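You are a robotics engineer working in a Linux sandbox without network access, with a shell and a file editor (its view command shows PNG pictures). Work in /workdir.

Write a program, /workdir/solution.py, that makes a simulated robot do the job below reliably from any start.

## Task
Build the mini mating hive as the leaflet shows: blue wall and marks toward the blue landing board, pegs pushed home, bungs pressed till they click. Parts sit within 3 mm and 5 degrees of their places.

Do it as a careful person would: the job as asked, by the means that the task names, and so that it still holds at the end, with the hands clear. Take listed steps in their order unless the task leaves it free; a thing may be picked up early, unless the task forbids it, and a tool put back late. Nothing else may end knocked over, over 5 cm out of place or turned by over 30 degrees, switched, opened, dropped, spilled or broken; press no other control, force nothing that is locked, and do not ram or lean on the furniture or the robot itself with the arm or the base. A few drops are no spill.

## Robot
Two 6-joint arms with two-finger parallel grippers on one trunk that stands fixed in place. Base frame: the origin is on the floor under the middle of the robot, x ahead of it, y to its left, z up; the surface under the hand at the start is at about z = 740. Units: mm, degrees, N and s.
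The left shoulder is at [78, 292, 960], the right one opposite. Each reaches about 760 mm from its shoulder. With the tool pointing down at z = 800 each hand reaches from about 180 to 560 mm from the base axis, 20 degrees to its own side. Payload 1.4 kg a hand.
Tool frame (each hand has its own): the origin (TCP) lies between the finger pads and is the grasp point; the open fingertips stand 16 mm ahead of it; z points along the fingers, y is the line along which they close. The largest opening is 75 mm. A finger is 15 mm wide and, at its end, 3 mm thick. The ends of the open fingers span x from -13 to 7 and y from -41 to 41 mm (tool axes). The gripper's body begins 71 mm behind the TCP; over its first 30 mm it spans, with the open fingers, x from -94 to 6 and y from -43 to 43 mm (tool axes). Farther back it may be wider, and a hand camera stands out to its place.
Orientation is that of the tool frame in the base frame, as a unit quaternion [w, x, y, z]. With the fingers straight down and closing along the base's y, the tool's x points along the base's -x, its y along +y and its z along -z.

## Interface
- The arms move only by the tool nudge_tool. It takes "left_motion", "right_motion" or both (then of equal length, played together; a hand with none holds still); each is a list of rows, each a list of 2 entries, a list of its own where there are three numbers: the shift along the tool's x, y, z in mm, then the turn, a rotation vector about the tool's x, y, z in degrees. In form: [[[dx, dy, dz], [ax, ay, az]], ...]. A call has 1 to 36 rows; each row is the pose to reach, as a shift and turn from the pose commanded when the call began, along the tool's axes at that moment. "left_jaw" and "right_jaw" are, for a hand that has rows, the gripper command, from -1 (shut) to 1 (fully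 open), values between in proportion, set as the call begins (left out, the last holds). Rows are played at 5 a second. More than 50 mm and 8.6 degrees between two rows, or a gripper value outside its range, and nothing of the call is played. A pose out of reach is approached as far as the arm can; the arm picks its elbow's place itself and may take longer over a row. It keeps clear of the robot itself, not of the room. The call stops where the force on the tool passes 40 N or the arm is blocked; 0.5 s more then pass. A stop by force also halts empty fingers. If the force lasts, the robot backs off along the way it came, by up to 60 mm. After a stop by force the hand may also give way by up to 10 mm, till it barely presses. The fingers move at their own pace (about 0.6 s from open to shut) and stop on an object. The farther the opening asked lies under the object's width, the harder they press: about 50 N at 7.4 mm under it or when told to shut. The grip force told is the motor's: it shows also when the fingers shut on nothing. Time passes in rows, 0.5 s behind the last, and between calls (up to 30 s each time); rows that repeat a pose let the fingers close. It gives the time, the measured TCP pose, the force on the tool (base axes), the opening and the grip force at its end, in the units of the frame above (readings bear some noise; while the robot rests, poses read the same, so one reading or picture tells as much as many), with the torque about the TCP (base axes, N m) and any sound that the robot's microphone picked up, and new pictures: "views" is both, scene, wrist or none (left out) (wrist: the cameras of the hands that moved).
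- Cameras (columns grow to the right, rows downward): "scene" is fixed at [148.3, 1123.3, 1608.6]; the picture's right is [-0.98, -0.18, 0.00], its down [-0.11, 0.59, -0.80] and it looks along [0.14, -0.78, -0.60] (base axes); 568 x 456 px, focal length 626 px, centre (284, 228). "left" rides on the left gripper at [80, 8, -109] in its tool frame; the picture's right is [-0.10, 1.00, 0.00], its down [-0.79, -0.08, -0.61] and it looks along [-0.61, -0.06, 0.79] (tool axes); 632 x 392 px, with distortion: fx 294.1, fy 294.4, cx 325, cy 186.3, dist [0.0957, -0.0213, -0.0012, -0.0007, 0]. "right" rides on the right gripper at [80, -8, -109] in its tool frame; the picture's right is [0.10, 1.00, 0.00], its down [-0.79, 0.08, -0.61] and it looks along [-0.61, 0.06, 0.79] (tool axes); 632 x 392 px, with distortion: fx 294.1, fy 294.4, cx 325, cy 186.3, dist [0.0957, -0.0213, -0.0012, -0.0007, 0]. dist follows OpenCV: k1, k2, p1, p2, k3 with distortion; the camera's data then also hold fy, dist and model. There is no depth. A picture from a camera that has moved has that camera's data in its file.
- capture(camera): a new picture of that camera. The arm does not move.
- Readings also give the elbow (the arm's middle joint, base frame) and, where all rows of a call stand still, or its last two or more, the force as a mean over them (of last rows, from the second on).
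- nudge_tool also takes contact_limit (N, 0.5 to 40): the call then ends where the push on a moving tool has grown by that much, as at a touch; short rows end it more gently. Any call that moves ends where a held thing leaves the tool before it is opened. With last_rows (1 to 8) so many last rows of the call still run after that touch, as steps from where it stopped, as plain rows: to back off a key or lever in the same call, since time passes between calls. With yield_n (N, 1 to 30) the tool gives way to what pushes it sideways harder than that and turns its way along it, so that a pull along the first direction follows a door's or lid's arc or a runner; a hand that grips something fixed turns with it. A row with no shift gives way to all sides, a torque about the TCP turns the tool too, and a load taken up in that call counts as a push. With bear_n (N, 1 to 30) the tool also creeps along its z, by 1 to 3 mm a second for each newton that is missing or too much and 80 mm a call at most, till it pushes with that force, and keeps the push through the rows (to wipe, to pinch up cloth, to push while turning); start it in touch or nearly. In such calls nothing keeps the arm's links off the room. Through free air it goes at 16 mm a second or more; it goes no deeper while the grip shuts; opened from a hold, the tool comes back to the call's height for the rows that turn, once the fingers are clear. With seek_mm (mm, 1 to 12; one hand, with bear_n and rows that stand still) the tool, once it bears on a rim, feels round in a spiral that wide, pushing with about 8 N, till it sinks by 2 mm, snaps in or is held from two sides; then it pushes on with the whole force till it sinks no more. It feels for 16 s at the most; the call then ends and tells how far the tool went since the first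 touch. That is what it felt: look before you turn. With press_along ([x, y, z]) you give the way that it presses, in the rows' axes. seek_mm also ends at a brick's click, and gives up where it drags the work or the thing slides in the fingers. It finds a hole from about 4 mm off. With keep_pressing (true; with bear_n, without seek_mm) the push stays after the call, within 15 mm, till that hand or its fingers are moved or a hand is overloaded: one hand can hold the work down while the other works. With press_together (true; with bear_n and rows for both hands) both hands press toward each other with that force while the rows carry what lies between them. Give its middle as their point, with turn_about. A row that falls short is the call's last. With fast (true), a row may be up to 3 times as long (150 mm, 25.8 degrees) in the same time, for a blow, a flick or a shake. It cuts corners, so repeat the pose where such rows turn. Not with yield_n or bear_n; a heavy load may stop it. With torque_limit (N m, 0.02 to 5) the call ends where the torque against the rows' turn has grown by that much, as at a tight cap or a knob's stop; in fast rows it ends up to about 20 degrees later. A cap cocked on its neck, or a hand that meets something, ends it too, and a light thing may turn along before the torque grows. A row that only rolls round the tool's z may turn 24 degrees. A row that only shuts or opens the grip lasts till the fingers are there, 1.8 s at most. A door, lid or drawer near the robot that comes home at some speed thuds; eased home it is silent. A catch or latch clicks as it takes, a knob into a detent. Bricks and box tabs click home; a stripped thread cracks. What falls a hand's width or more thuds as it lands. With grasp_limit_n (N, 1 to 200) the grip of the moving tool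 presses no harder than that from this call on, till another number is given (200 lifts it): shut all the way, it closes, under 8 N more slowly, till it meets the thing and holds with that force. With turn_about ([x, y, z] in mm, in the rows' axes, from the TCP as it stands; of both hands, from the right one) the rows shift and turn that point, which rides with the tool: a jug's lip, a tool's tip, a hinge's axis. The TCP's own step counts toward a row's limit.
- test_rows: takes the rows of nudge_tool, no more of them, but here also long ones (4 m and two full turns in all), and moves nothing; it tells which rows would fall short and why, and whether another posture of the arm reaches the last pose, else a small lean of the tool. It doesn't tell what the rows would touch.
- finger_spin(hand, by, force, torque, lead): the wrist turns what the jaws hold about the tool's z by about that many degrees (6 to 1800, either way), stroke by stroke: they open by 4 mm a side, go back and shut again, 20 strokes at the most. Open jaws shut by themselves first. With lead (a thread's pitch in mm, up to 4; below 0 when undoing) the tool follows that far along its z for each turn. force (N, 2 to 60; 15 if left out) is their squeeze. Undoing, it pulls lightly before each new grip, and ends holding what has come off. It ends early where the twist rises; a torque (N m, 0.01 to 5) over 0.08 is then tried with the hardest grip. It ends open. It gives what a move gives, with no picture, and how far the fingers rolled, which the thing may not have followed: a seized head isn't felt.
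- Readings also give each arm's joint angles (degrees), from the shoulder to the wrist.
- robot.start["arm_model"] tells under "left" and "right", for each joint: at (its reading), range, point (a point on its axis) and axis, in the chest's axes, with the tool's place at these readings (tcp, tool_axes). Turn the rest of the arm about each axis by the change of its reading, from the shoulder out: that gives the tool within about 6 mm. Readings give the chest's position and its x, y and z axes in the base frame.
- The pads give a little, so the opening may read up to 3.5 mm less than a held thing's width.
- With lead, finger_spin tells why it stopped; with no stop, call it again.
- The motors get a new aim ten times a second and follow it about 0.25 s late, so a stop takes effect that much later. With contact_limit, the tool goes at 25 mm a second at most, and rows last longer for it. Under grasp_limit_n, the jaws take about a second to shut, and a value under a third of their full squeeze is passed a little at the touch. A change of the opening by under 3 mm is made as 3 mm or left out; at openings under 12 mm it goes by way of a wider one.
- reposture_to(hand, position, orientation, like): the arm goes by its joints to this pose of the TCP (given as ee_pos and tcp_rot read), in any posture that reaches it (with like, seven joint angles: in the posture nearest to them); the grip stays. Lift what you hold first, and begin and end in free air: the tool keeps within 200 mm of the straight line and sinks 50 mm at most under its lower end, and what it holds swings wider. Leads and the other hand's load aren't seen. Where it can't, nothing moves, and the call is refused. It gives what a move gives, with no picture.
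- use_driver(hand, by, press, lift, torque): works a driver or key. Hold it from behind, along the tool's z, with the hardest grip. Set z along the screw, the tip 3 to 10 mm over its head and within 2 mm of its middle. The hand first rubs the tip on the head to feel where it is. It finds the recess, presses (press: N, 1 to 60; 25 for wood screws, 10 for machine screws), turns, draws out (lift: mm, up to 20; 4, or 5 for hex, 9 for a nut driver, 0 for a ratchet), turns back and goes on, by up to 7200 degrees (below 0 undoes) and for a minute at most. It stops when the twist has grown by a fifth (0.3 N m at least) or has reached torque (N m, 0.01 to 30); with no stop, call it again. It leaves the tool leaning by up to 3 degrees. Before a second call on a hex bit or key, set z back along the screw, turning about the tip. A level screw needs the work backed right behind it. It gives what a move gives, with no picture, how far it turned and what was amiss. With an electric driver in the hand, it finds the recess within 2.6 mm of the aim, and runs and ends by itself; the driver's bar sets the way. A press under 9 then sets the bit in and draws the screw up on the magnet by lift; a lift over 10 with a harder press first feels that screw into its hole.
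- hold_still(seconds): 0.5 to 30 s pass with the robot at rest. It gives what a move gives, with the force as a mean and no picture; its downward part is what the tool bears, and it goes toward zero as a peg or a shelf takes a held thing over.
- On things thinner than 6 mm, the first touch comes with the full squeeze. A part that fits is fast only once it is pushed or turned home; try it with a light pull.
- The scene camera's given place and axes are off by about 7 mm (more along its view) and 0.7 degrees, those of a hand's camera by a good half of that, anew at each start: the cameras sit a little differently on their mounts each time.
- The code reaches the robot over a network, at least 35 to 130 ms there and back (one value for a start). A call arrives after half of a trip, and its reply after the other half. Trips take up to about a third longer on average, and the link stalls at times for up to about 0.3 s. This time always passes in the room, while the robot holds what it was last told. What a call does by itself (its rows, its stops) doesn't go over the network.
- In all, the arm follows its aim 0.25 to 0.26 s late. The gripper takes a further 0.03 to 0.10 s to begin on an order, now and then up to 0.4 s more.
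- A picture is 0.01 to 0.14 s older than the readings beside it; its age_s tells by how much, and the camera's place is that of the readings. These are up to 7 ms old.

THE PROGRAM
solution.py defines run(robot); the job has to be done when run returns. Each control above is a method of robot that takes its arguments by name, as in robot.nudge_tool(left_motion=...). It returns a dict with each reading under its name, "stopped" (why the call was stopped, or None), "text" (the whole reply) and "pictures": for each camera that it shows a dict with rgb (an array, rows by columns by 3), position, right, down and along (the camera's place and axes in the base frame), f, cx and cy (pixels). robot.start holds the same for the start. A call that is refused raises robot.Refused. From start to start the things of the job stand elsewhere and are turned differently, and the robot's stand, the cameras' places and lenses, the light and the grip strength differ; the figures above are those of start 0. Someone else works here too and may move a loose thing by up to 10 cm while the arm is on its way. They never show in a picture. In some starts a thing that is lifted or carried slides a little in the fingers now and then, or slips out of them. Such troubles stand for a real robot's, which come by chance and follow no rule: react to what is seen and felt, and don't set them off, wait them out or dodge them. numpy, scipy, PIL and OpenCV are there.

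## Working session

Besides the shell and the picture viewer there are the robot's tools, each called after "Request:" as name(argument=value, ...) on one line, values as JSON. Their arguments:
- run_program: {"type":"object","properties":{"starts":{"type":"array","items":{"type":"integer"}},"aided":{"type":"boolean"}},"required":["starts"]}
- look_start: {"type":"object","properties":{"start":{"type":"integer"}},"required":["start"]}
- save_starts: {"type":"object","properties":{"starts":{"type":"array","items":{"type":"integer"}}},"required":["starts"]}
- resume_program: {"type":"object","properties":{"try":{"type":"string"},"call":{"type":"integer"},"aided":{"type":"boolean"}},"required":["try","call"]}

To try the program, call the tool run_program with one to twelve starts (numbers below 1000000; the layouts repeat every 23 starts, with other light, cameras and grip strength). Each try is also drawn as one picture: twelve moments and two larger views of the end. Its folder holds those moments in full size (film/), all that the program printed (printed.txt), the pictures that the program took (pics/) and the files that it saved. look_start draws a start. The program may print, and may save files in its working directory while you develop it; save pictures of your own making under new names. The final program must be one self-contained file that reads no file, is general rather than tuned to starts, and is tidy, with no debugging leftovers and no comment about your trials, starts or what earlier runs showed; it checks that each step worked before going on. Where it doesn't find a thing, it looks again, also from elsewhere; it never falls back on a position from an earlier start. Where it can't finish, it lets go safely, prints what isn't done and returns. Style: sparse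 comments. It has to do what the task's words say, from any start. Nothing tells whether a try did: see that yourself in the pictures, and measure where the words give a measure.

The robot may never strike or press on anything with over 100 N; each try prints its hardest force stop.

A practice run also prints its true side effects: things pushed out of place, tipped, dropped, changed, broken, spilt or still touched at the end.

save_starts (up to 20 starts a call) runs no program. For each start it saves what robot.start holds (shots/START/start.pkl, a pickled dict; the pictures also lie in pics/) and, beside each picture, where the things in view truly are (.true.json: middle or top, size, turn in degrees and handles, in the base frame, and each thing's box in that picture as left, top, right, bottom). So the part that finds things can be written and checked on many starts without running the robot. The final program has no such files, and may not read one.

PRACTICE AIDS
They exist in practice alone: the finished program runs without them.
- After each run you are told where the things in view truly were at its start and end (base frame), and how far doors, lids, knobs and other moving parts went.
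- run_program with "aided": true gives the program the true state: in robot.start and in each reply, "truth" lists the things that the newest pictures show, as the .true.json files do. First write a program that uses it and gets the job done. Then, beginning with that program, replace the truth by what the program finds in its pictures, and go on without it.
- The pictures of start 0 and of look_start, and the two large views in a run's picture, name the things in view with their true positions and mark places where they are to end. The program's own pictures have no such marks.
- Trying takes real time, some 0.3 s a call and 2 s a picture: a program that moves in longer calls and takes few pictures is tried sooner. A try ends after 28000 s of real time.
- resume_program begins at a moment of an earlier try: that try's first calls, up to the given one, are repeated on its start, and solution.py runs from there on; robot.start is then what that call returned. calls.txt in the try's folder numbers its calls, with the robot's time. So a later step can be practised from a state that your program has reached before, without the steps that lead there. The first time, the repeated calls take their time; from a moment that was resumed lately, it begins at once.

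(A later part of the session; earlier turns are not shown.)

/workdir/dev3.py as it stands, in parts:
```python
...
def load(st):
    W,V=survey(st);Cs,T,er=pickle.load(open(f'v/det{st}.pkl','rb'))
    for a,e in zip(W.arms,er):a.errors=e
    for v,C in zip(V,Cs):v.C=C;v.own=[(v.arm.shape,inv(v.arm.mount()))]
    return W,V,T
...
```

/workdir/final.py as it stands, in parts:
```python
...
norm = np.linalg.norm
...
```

```bash
cd /workdir && ls runs/028_start110/pics | head -8; ls runs/028_start110/pics | tail -8; ls runs/028_start110/pics | grep -c true; f=$(ls runs/028_start110/pics/*.json | tail -1); cat $f; echo; cat src/l_job.py
```

```text
000_left.json
000_left.png
000_right.json
000_right.png
000_scene.json
000_scene.png
004_left.json
004_left.png
747_left.json
747_left.png
747_right.json
747_right.png
758_left.json
758_left.png
758_right.json
758_right.png
0
{"position": [183.7, -188.9, 1017.2], "right": [-0.5181, 0.8516, -0.0797], "down": [0.0957, 0.1504, 0.984], "along": [0.8499, 0.5023, -0.1594], "f": 294.1, "cx": 325.0, "cy": 186.3, "fy": 294.4, "dist": [0.0957, -0.0213, -0.0012, -0.0007, 0], "model": "radial", "age_s": 0.119}

# ---------------------------------------------------------------- the job

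class Builder(Site):
    def __init__(self, robot):
        super().__init__(robot)
        self.unfilled, self.seated, self.tried = list(SEATS), {}, collections.defaultdict(list)
        self.attempts, self.least_purchase, self.clicked = 0, 0, False

    def holder(self, part):
        return next((hand for hand in self.hands if hand.load is part), None)

    def confirm(self, part, eyes, doubt=DOUBTFUL):
        share = self.look(eyes, *[base for base in self.bases if base is part.parent], part, doubt=doubt)[part]
        if share < part.least:
            raise Mislaid(part)
        return share

    def roomy_opening(self, hand, T, width):
        """How wide the fingers can open round something, at a pose and on the way from it."""
        other, Ts = self.other(hand), np.array([T @ backed(distance) for distance in (0, 15, 30, HOVER)] * 2)
        obstacles = joined([self.obstacles(), other.boxes(other.q)])
        for play in (22, 17, 13):
            if clearance(hand_boxes(Ts, np.repeat([width + play, width + 1.7 * play], 4)), obstacles).min() > .3:
                return min(width + play, 75)
        return width + FINGER_PLAY

    def reach(self, hand, aim, opening, part, eyes):
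        """Brings the fingers to a part; aim gives the tool's pose as the part is now thought to lie."""
        def miss(distance):
            return untwist(inv(aim() @ backed(distance)) @ hand.T)

        self.travel(hand, aim() @ backed(HOVER), opening, hand.angles_for(np.array([aim(), pose(60 * UP) @ aim()])))
        (self.floor if part.parent is self.floor else part).shake(1)
        self.confirm(part, eyes)
        self.tried[part].append(inv(part.T) @ aim())
        for attempt in range(3):
            hand.glide(aim() @ backed(31), free=not attempt)
            part.shake(.3 + attempt)
            self.confirm(part, eyes)
            for _ in range(2):
                if norm(miss(31)[:2]) > 2.2:
                    hand.glide(aim() @ backed(31))
            for _ in range(3):
                hand.glide(aim())
                off = miss(0)
                say("   at grasp", off.round(1), opening)  #dev
                if norm(off[:3]) < 1.7 and norm(off[3:]) < 1.5 or off[2] < -5:
                    break
            if norm(off[:3]) < 3.5:
                return
        hand.glide(aim() @ backed(HOVER), free=False)
        raise Mislaid(part)

    def grasp(self, hand, part, grasp):
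        """Closes a hand on a part that lies somewhere or is held by the other hand. Tells whether it has the expected width."""
        def aim():
            return part.T @ grasp.pose @ skewing(grasp.skew)

        giver = self.holder(part)
        low = not giver and np.ptp(apply(part.T, part.shape.vertices)[:, 2]) < 60
        self.reach(hand, aim, self.roomy_opening(hand, aim(), skewed_width(grasp.width, grasp.skew)), part, [hand, giver] if giver else [hand])
        hand.set_jaw(0, grasp_limit_n=10 if any(grasp.skew) and not low else 200)
        say("   width", hand.opening, grasp.width, hand.reply[hand.name + "_gripper_force"])  #dev
        expected = -4.5 < hand.opening - grasp.width < 3.5 + norm(grasp.skew) / 3
        if hand.empty or not (expected or low and part in self.small_parts):
            self.release(hand, max(grasp.width, hand.opening))
            raise Mislaid(part)
        if giver:
            giver.carry(None)
        hand.carry(part, grasp.width if expected else hand.opening + 1)
        self.attempts, self.least_purchase = 0, min(purchase(part.shape, grasp.pose) / 2.5, 9) * expected
        in_tool = untwist(inv(aim()) @ hand.T) * [1, 0, 1, 0, 1, 0]
        part.reset(hand.T @ inv(grasp.pose @ twist(in_tool)), [.8, .3, .8, .8, 1.2, .6], hand, hand.T)
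        if giver:
            self.release(giver, giver.width)
        return expected

    def release(self, hand, width):
        with contextlib.suppress(Trouble):
            hand.relax()
        hand.set_jaw(self.roomy_opening(hand, hand.T, width), grasp_limit_n=200)
        hand.glide(hand.T @ backed(HOVER))

    def lift(self, hand, swing=np.zeros(3)):
        """Takes a held part up till it is clear. Where the arm is too short for that, it tips the part about its foot."""
        part, axis = hand.load, unit(np.cross(UP, (hand.origin - hand.T)[:3, 3]))
        corners = apply(part.T, part.shape.vertices)
        foot = np.r_[corners[:, :2].mean(0), corners[:, 2].min()]
        for angle in (0, 1.5, 3, 5, 8, 12):
            motion = pose(foot + swing, rot(angle * axis)) @ pose(-foot)
            T = pose(way_out(part.shape, motion @ part.T, UP, self.obstacles(part))) @ motion @ hand.T
            if hand.angles_for(T)[2] > Q_MIN[2] + 2:
                if angle: say("   tipped", angle)  #dev
                return hand.glide(T, free=False)

    def pick(self, hand, part, grasp):
        """A part that swings square in the fingers is lifted so that its foot rises straight out of its rack."""
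        rack, heights = part.parent, apply(part.T, part.shape.vertices)[:, 2]
        expected = self.grasp(hand, part, grasp)
        before, after = (apply(hand.T @ inv(grasp.pose @ skewing(skew)), part.shape.vertices) for skew in (grasp.skew, SQUARE))
        drift = (before - after)[heights < heights.min() + 3, :2].mean(0) * bool(rack or part in self.small_parts)
        self.lift(hand, np.r_[drift, before[:, 2].min() - after[:, 2].min()])
        if any(grasp.skew):
            hand.set_jaw(0, grasp_limit_n=200)
            say("   width", hand.opening)  #dev
        if rack:
            rack.shake(1.5)
        part.loosen(SLIP * 2 + np.r_[0, 0, 0, abs(grasp.skew[0]) / 8, norm(grasp.skew) / 6, abs(grasp.skew[1]) / 8], hand.T)
        if not expected:
            self.review_load(hand)
        self.check_load(hand, [hand])
        if clearance(placed(part.T[None], part.shape.blocks), self.obstacles(part))[0] < 6:
            self.lift(hand)

    def check_load(self, hand, eyes):
        """Looks how the part sits in the fingers, and whether the hive is still in its place. Tells whether the part showed."""
        part = hand.load
        part.shake(.5)
        shares = self.look(eyes, self.floor, part)
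        say("   in hand", untwist(part.local).round(1))  #dev
        if hand.empty:
            raise Mislaid(part)
        if shares[self.floor] < self.floor.least - .1:
            raise Mislaid(self.floor)
        shown = not shares[part] < part.least or self.review_load(hand) or shares[part] > .2
        if purchase(part.shape, inv(part.local)) < self.least_purchase:
            self.attempts, self.least_purchase = 2, 0
            raise Trouble(f"the {part.name} is slipping")
        return shown

    def review_load(self, hand):
        """Looks from the side for a part that has shifted in the fingers."""
        part, last = hand.load, hand.load.T
        views = self.photograph(hand) + self.look_round(part, 0, 0)
        slips = [hand.T @ pose([0, 0, z], ry(a)) @ part.local for a in range(-40, 41, 8) for z in (0, 7)]
        before = self.world.snapshot()
        found = self.search(part, views, [pose(last[2, 3] * UP, last[:3, :3])], apply(last, part.shape.centre), likely=slips)
        found = found and clearance(placed(part.T[None], part.shape.blocks), hand_boxes(hand.T, hand.opening))[0] < 3
        if found:
            part.attach(hand)
            part.least = FAINT if max(difference(part.shape, last, part.T)) < 3 else LIKELY
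            say("  slipped by", np.round(difference(part.shape, last, part.T), 1))  #dev
        else:
            self.world.restore(before)
            part.shake(3)
        self.certainty[part] = 1
        return found

    def post_watcher(self, hand, part, poses):
        """Takes the other hand to where it sees the part at the first of these poses and is clear of all of them."""
        other, tools = self.other(hand), poses @ inv(part.local)
        q = hand.angles_for(np.concatenate([tools, tools @ backed(HOVER)]))
        boxes = hand.boxes(np.vstack([q[np.isfinite(q).all(1)], hand.q]))
        hive = [self.floor] + [body for body in self.seated if body.name in SIDES + ENDS + ("lid",)]
        scenery = [(part.shape, poses[0])] + [(body.shape, body.T) for body in hive] + [(hand.shape, tools[0])] + self.scenery(part, *hive)
        _, T = self.lookout([other], scenery, [(tools[0] @ hand.mount())[:3, 3]], [(boxes[0].reshape(-1, 4, 4), boxes[1].reshape(-1, 3))], backdrop=len(hive))
        if T is None:
            self.park(other)
            return [hand]
        self.travel(other, T)
        return [other, hand]

    def seat_frame(self, seat):
        return self.floor.T @ pose(self.host_offset(seat)) @ seat.pose

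    def pinch_home(self, peg, seat):
        """Pushes a peg home by squeezing its head toward the tongue that it goes through."""
        width = 5 - apply(inv(self.seat_frame(seat)) @ peg.T, peg.shape.vertices)[:, 0].min()
        poses = np.array([pose([5 - width / 2, 0, 7.3 + 6 * abs(np.sin(tilt * RAD))], rz(turn) @ ry(tilt) @ DOWN) @ backed(16)
                          for turn in (90, -90) for tilt in range(-45, 46, 15)])
        costs = np.array([hold_costs(hand, self.seat_frame(seat)[None], poses, np.full(len(poses), width), lifting(0), self.obstacles(peg))[0] + 3 * poses[:, 2, 2]
                          for hand in self.hands])
        if not np.isfinite(costs.min()):
            raise Trouble("the peg cannot be reached")
        hand, chosen = self.hands[costs.min(1).argmin()], poses[costs.min(0).argmin()]
        self.reach(hand, lambda: self.seat_frame(seat) @ chosen, width + 13, peg, [hand])
        hand.set_jaw(0, grasp_limit_n=200)
        hand.set_jaw(0)
        span = hand.opening
        say("   pinched", round(width, 1), span)  #dev
        peg.reset(self.seat_frame(seat) @ pose([min(20 - span, 0), 0, 0]), [1, 1, 1, 1, 1, 1.5], self.floor)
        self.release(hand, span)
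        self.confirm(peg, [hand])
        if not 17.5 < span < 21.3:
            raise Trouble("the peg is not home")

    def host_offset(self, seat):
        """How far the parts that a seat fits into stand off their own places, at its mouth."""
        mouth = seat.pose[:3, 3] + max(seat.gates, default=0) * seat.way
        shifts = [apply(part.local @ inv(home), mouth) - mouth for part, home in self.seated.items() if part.name in seat.hosts]
        return np.mean(shifts, 0) * [1, 1, 0] if shifts else np.zeros(3)

    def is_at(self, part, seat, allowance=0.):
        """Whether a part is at its seat; with an allowance, whether it has got that close on its way in."""
        off = difference(part.shape, seat.pose, inv(self.floor.T) @ part.T, seat.way, allowance)
        if off[0] < 30: say(" deviation", np.round(off, 1), untwist(inv(self.floor.T @ seat.pose) @ part.T).round(1), allowance)  #dev
        return np.less(off, (4.5, 14) if allowance else (2.5, 4)).all()

    def secure(self, part, seat):
        """Tells whether a part is home. A peg that is part way in is pushed home first."""
        if part.name == "peg" and self.is_at(part, seat, 21):
            self.pinch_home(part, seat)
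            return True
        if part.name == "bung":
            return self.clicked and self.is_at(part, seat, 3)
        return self.is_at(part, seat)

    def strokes(self, part):
        """Ways to draw or push a lying part with shut fingers: (tool pose, shift, whether it bears on top, cost). Those off its middle turn it."""
        points, normals, _ = surface_points(part.shape)
        middle = apply(part.T, part.shape.weight_centre)
        for point, normal in [*zip(apply(part.T, points), normals @ part.T[:3, :3].T)] * 8:
            on_top = normal[2] > .7
            shift = 50 * (rz(rng.uniform(0, 360))[0] if on_top else unit(-normal * [1, 1, 0]))
            tip = point + normal * (2.5 if on_top else 11)
            tip[2] = max(tip[2], TABLE_Z + 2)
            useless = normal[2] < -.4 or cv2.pointPolygonTest(self.outline.astype(np.float32), (middle + shift)[:2], True) < 40
            cost = norm(abs(middle + shift)[:2] - [350, 200]) / 12 - min(abs(np.cross(tip - middle, shift)[2]) / 900, 3) + 2 * on_top + rng.uniform(0, 2)
            yield pose(tip, facing(rng.uniform(-180, 180), rng.choice([0, 20]))) @ backed(16), pose(shift), on_top, np.inf if useless else cost

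    def shove(self, part):
        """Shifts a part that cannot be grasped as it lies."""
        (tools, shifts, on_top, costs), others = map(np.array, zip(*self.strokes(part))), self.obstacles(part)
        costs[clearance(placed(pose(4 * UP) @ shifts @ part.T, part.shape.blocks), others, 1) < 0] = np.inf
        costs = np.array([costs + sum(hold_costs(hand, np.eye(4)[None], Ts, np.full(len(Ts), -FINGER_PLAY), lifting(20), obstacles)[0]
                                      for Ts, obstacles in ((tools, self.obstacles()), (shifts @ tools, others))) for hand in self.hands])
        hand, k = self.hands[costs.min(1).argmin()], costs.min(0).argmin()
        say("  shove", part.name, hand.name, on_top[k], shifts[k, :2, 3].round(), costs.min().round(1))  #dev
        if costs.min() < np.inf:
            self.travel(hand, tools[k] @ backed(HOVER), 0)
            hand.glide(tools[k])
            press = hand.give(hand.link, [0, 0, 16], -5 * UP) * on_top[k]
            hand.drive(hand.line(hand.link, pose(-3 * UP * on_top[k]) @ shifts[k] @ tools[k]), extra=press)
            hand.glide(hand.T @ backed(HOVER), free=False)
            part.reset(shifts[k] @ part.T, LOOSE)

    def advance(self, part, seat, aside=False):
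        """Takes a part one stage toward its seat, or out of the way. One that would not go in is looked at, then grasped anew."""
        hand = self.holder(part)
        if hand and self.attempts == 1:
            self.review_load(hand)
        planner = Planner(self, part, seat, self.unfilled)
        if not hand:
            move = planner.first_move(aside)
            if not move.kind:
                just_seen, self.certainty[part] = self.certainty[part] == 1, 0
                if just_seen and not part.parent:
                    self.shove(part)
                raise Trouble(f"the {part.name} cannot be grasped")
            hand = move.details
            say(" pick", part.name, hand.name, move.kind, round(move.cost, 1), "lean", "%d,%d" % move.grasp.skew, "w", move.grasp.width, untwist(move.grasp.pose).round())  #dev
            self.pick(hand, part, move.grasp)
        move = planner.next_move(hand, aside or self.attempts == 2)
        say(" move", part.name, hand.name, move.kind, round(move.cost, 1))  #dev
        self.attempts = (self.attempts + 1) % 3
        if move.kind == "seat":
            drop, turn = move.details
            Fitting(self, hand, self.floor, seat._replace(pose=seat.pose @ turn)).run(drop)
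        elif move.kind == "lay":
            Fitting(self, hand, self.room, Seat("table", move.details)).run()
        elif move.kind == "pass":
            self.travel(hand, move.details[0])
            self.grasp(self.other(hand), part, move.details[1])
        else:
            raise Trouble(f"there is no place for the {part.name}")

    def fallen(self, part):
        """The pose straight below at which a part meets something."""
        falls = np.array([pose(-height * UP) @ part.T for height in range(0, 400, 3)])
        return falls[np.argmax(clearance(placed(falls, part.shape.blocks), self.obstacles(part)) < 0)]

    def recover(self, trouble):
        """Lifts what is still held clear, and looks for what has gone astray."""
        say(" TROUBLE", repr(trouble))  #dev
        lost = [trouble.part] if isinstance(trouble, Mislaid) else []
        for hand, part in [(hand, hand.load) for hand in self.hands if hand.load]:
            hand.set_jaw(0, grasp_limit_n=200)
            if hand.empty:
                hand.carry(None)
                part.reset(self.fallen(part), LOOSE)
                self.certainty[part], lost = 0, [body for body in lost if body is not part]
                say(" DROPPED", part.name)  #dev
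            else:
                self.lift(hand)
        for body in lost:
            if self.holder(body):
                self.review_load(self.holder(body))
            else:
                self.certainty[body] = 0

    def refresh(self, body):
        if self.certainty[body] < (.78 if body in self.small_parts else .68) and not self.holder(body):
            self.certainty[body] = 0
            self.find(body)
            if self.certainty[body] < .6:
                self.find(body)
            self.certainty[body] = 1

    def persist(self, part, done, stage):
        """Repeats a stage with a part until it is done, getting over what goes wrong on the way."""
        trouble = reason = None
        for _ in range(16):
            try:
                if trouble:
                    self.recover(trouble)
                trouble = None
                self.refresh(self.floor)
                self.refresh(part)
                if not self.holder(part) and done():
                    return
                stage()
            except SETBACKS as new:
                if not isinstance(new, Trouble): say("CRASH", traceback.format_exc())  #dev
                self.world.recall()
                trouble = reason = new
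        raise Trouble(f"{reason or 'it does not stay in its place'}")

    def lies_on_something(self, part):
        """Whether a part touches the floor or a part that is needed before it."""
        order = [seat.name for seat in SEATS]
        others = [placed(body.T, body.shape.blocks) for body in self.named(*order[:order.index(part.name)]) + [self.floor] if body.known]
        return clearance(placed(part.T[None], part.shape.blocks), joined(others))[0] < 4

    def gets_hemmed_in(self, part, seat):
        planner = Planner(self, part, seat, self.unfilled)
        now, later = (min(planner.pick_costs(hand, part.T, obstacles)[0].min() for hand in self.hands) for obstacles in (planner.obstacles, planner.at_seat))
        beside = clearance(placed(part.T[None], part.shape.blocks), placed(self.floor.T, self.floor.shape.blocks), 99)[0] < 90
        return later > min(now + 3, 8 if beside else np.inf)

    def clear_site(self):
        """Moves small parts that lie on the hive's floor or on other parts, or that the walls would put out of reach."""
        for part in self.small_parts[::-1]:
            seat, lay = next(s for s in SEATS if s.name == part.name), part.T
            if self.lies_on_something(part) or self.gets_hemmed_in(part, seat) and Planner(self, part, seat, self.unfilled).first_move(True).kind:
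                say("aside", part.name)  #dev
                try:
                    self.persist(part, lambda: gap(lay, part.T)[0] > 25 and not self.lies_on_something(part), lambda: self.advance(part, seat, True))
                except Trouble:
                    if self.holder(part):
                        raise

    def fill(self, seat):
        """Of like parts it takes the nearest one."""
        part = min((part for part in self.named(seat.name) if part not in self.seated), key=lambda part: norm(part.T[:2, 3]))
        self.tried.clear()
        self.clicked = False
        self.persist(part, lambda: self.secure(part, seat), lambda: self.advance(part, seat))
        part.attach(self.floor)
        self.seated[part] = nearest_turn(part.shape, seat.pose, part.local)
        self.unfilled.pop(0)

    def stand_clear(self):
        """Lays down what is still held and takes the hands away."""
        for hand in self.hands:
            part = hand.load
            if part:
                with contextlib.suppress(Trouble):
                    seat = next(s for s in self.unfilled if s.name == part.name)
                    self.persist(part, lambda: True, lambda: self.advance(part, seat, True))
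        for hand in [hand for hand in self.hands if hand.load]:
            with contextlib.suppress(Trouble):
                hand.glide(self.fallen(hand.load) @ inv(hand.load.local), free=False)
            with contextlib.suppress(Trouble):
                hand.carry(None)
                self.release(hand, hand.width)
        for hand in self.hands * 2:
            with contextlib.suppress(Trouble):
                self.park(hand)
```

```bash
cd /workdir && cat > audit.py <<'E'
import sys, json, glob, os, numpy as np, cv2
F={100:(509,74,-95),101:(397,51,-91),102:(434,24,-89),103:(446,35,-90),104:(507,67,-97),105:(401,35,-91),106:(397,129,-89),107:(504,134,-90),108:(445,130,-90),109:(491,34,-90),110:(384,37,-88),111:(379,193,-90)}
def items(s,run='028'):
    x,y,a=F[s]; a=np.radians(a); R=np.array([[np.cos(a),-np.sin(a),0],[np.sin(a),np.cos(a),0],[0,0,1]])
    C=np.array([[12.5+u,v,z] for u in(-130,130) for v in(-75,75) for z in(755,880)])@R.T+[x,y,0]
    out=[]
    for f in sorted(glob.glob(f'runs/{run}_start{s}/pics/*.json'),key=lambda f:int(os.path.basename(f).split('_')[0])):
        if 'scene' in f: continue
        d=json.load(open(f)); M=np.array([d['right'],d['down'],d['along']]); P=(C-d['position'])@M.T
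        if P[:,2].min()<30: continue
        uv=P[:,:2]/P[:,2:]*d['f']+[d['cx'],d['cy']]
        lo,hi=uv.min(0),uv.max(0); l2,h2=np.clip(lo,0,[632,392]),np.clip(hi,0,[632,392])
        fr=np.prod(h2-l2)/np.prod(hi-lo)
        out.append((int(os.path.basename(f).split('_')[0]),f[:-5]+'.png',fr,np.prod(h2-l2),np.array(d['position'])-C.mean(0)))
    return out
def sheet(fs,cols,w=316):
    ims=[]
    for f in fs:
        im=cv2.imread(f); im=cv2.resize(im,(w,int(w*392/632)),interpolation=cv2.INTER_AREA)
        cv2.putText(im,f.split('start')[1][:3]+' '+os.path.basename(f)[:-4],(3,14),0,.45,(0,255,255),1); ims.append(im)
    while len(ims)%cols: ims.append(ims[0]*0)
    cv2.imwrite('v/a.png',np.vstack([np.hstack(ims[i:i+cols]) for i in range(0,len(ims),cols)]))
if __name__=='__main__':
    s=int(sys.argv[1]); it=[i for i in items(s) if i[2]>.5]
    n=max(i[0] for i in it); lo=float(sys.argv[2]); hi=float(sys.argv[3]); k=int(sys.argv[4])
    e=np.linspace(lo*n,hi*n+1,k+1); fs=[]
    for a,b in zip(e,e[1:]):
        c=[i for i in it if a<=i[0]<b]
        if c: fs.append(max(c,key=lambda i:i[2]**2*np.sqrt(i[3]))[1])
    sheet(fs,5)
E
rm -f v/a.png; python3 audit.py 110 .15 1 30
```

```text
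(no output)
```

View /workdir/v/a.png

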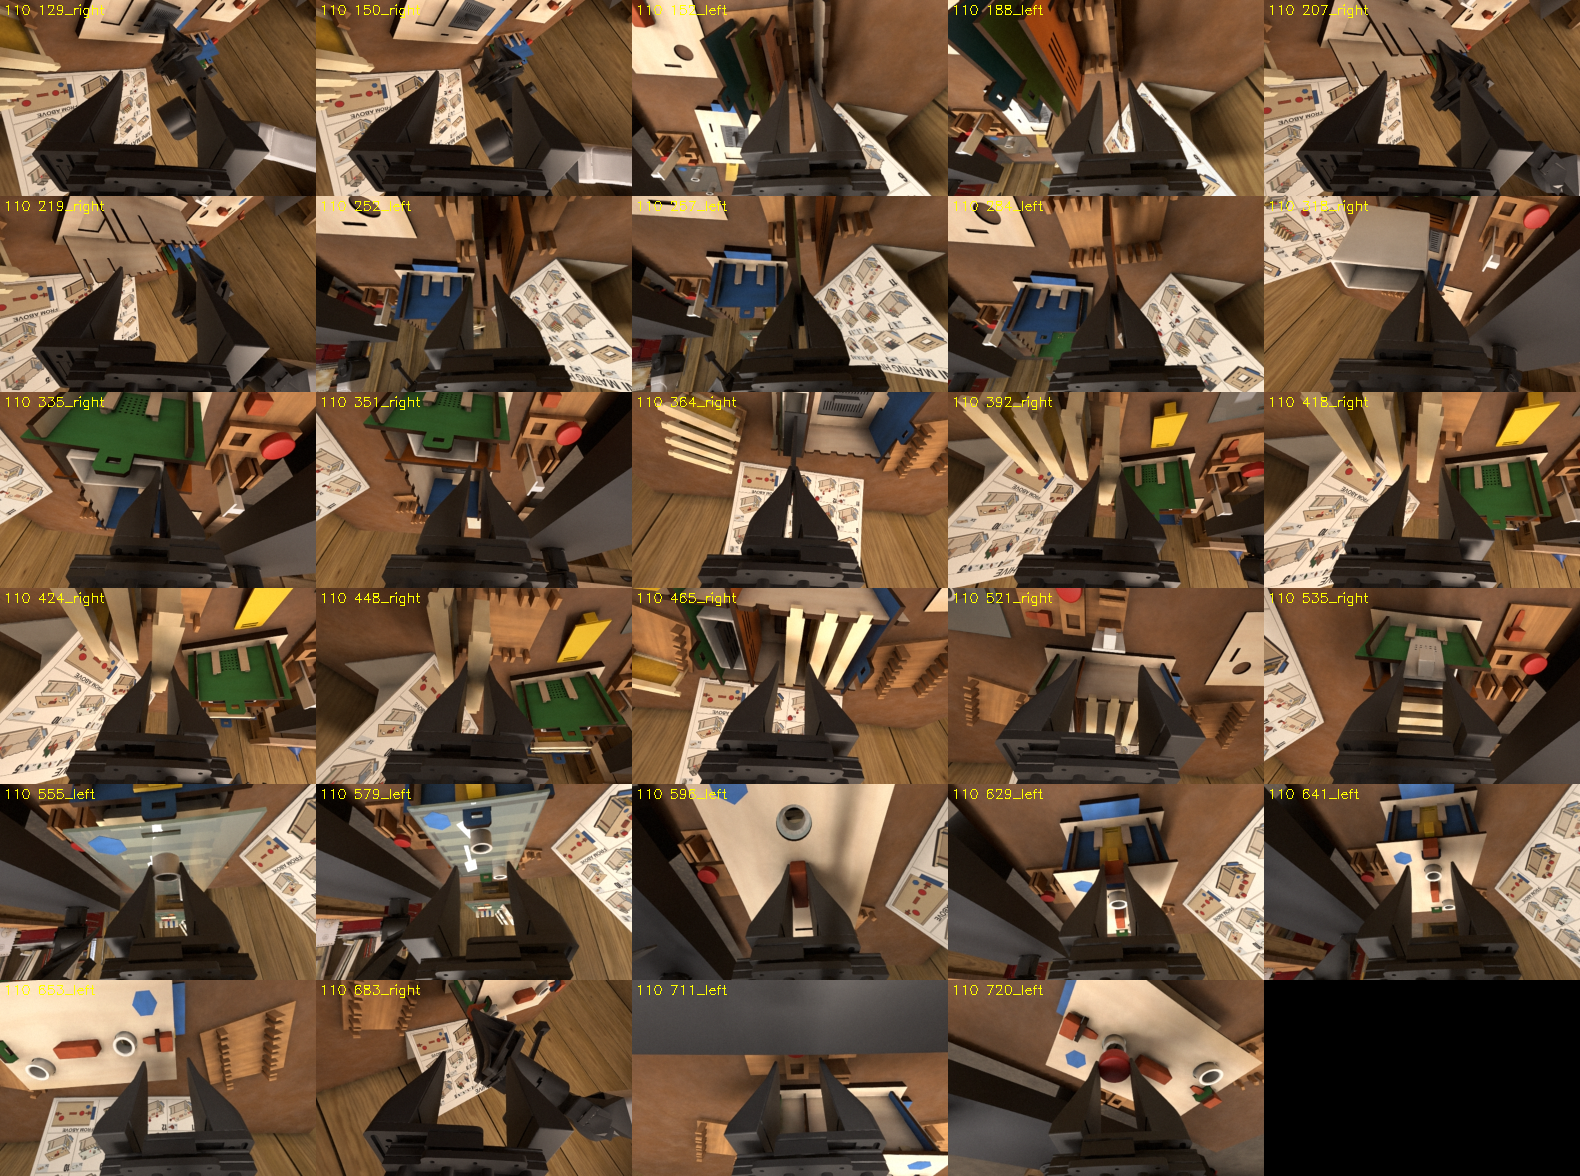

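```bash
cd /workdir && cat > audit2.py <<'E'
import sys, json, glob, os, numpy as np, cv2
from audit import F
def items(s,run='028'):
    x,y,a=F[s]; a=np.radians(a); R=np.array([[np.cos(a),-np.sin(a),0],[np.sin(a),np.cos(a),0],[0,0,1]])
    C=np.array([[12.5+u,v,z] for u in np.linspace(-115,115,7) for v in(-60,0,60) for z in(800,865)])@R.T+[x,y,0]
    out=[]
    for f in sorted(glob.glob(f'runs/{run}_start{s}/pics/*.json'),key=lambda f:int(os.path.basename(f).split('_')[0])):
        if 'scene' in f: continue
        d=json.load(open(f)); M=np.array([d['right'],d['down'],d['along']]); P=(C-d['position'])@M.T
        if P[:,2].min()<20: continue
        uv=P[:,:2]/P[:,2:]*d['f']+[d['cx'],d['cy']]
        free=(uv[:,0]>0)&(uv[:,0]<632)&(uv[:,1]>0)&(uv[:,1]<392)&~((uv[:,1]>170)&(abs(uv[:,0]-325)<50+(uv[:,1]-170)*.8))
        v=np.array(d['position'])-C.mean(0)
        out.append((int(os.path.basename(f).split('_')[0]),f[:-5]+'.png',free.mean(),v[2]/np.linalg.norm(v),np.linalg.norm(v),uv[free].mean(0) if free.any() else uv.mean(0)))
    return out
def crop(i,w=316,h=220):
    im=cv2.imread(i[1]); cw,ch=440,306
    x=int(np.clip(i[5][0]-cw/2,0,632-cw)); y=int(np.clip(i[5][1]-ch/2,0,392-ch))
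    im=cv2.resize(im[y:y+ch,x:x+cw],(w,h),interpolation=cv2.INTER_AREA)
    cv2.putText(im,i[1].split('start')[1][:3]+' '+os.path.basename(i[1])[:-4],(3,h-5),0,.45,(0,255,255),1); return im
if __name__=='__main__':
    ims=[]
    for s in map(int,sys.argv[1:]):
        it=items(s); n=max(i[0] for i in it)
        e=np.r_[np.linspace(.42*n,.96*n,15),n+1]
        for a,b in zip(e,e[1:]):
            c=[i for i in it if a<=i[0]<b]
            ims.append(crop(max(c,key=lambda i:i[2]*(.2+i[3])**2/(i[4]+150))) if c else np.zeros((220,316,3),np.uint8))
    cv2.imwrite('v/a.png',np.vstack([np.hstack(ims[i:i+5]) for i in range(0,len(ims),5)]))
E
rm -f v/a.png; for p in "100 101" "102 103" "104 105" "106 107" "108 109" "110 111"; do python3 audit2.py $p; mv v/a.png v/au_${p// /_}.png; done; ls v/au_*
```

```text
v/au_100_101.png
v/au_102_103.png
v/au_104_105.png
v/au_106_107.png
v/au_108_109.png
v/au_110_111.png
```

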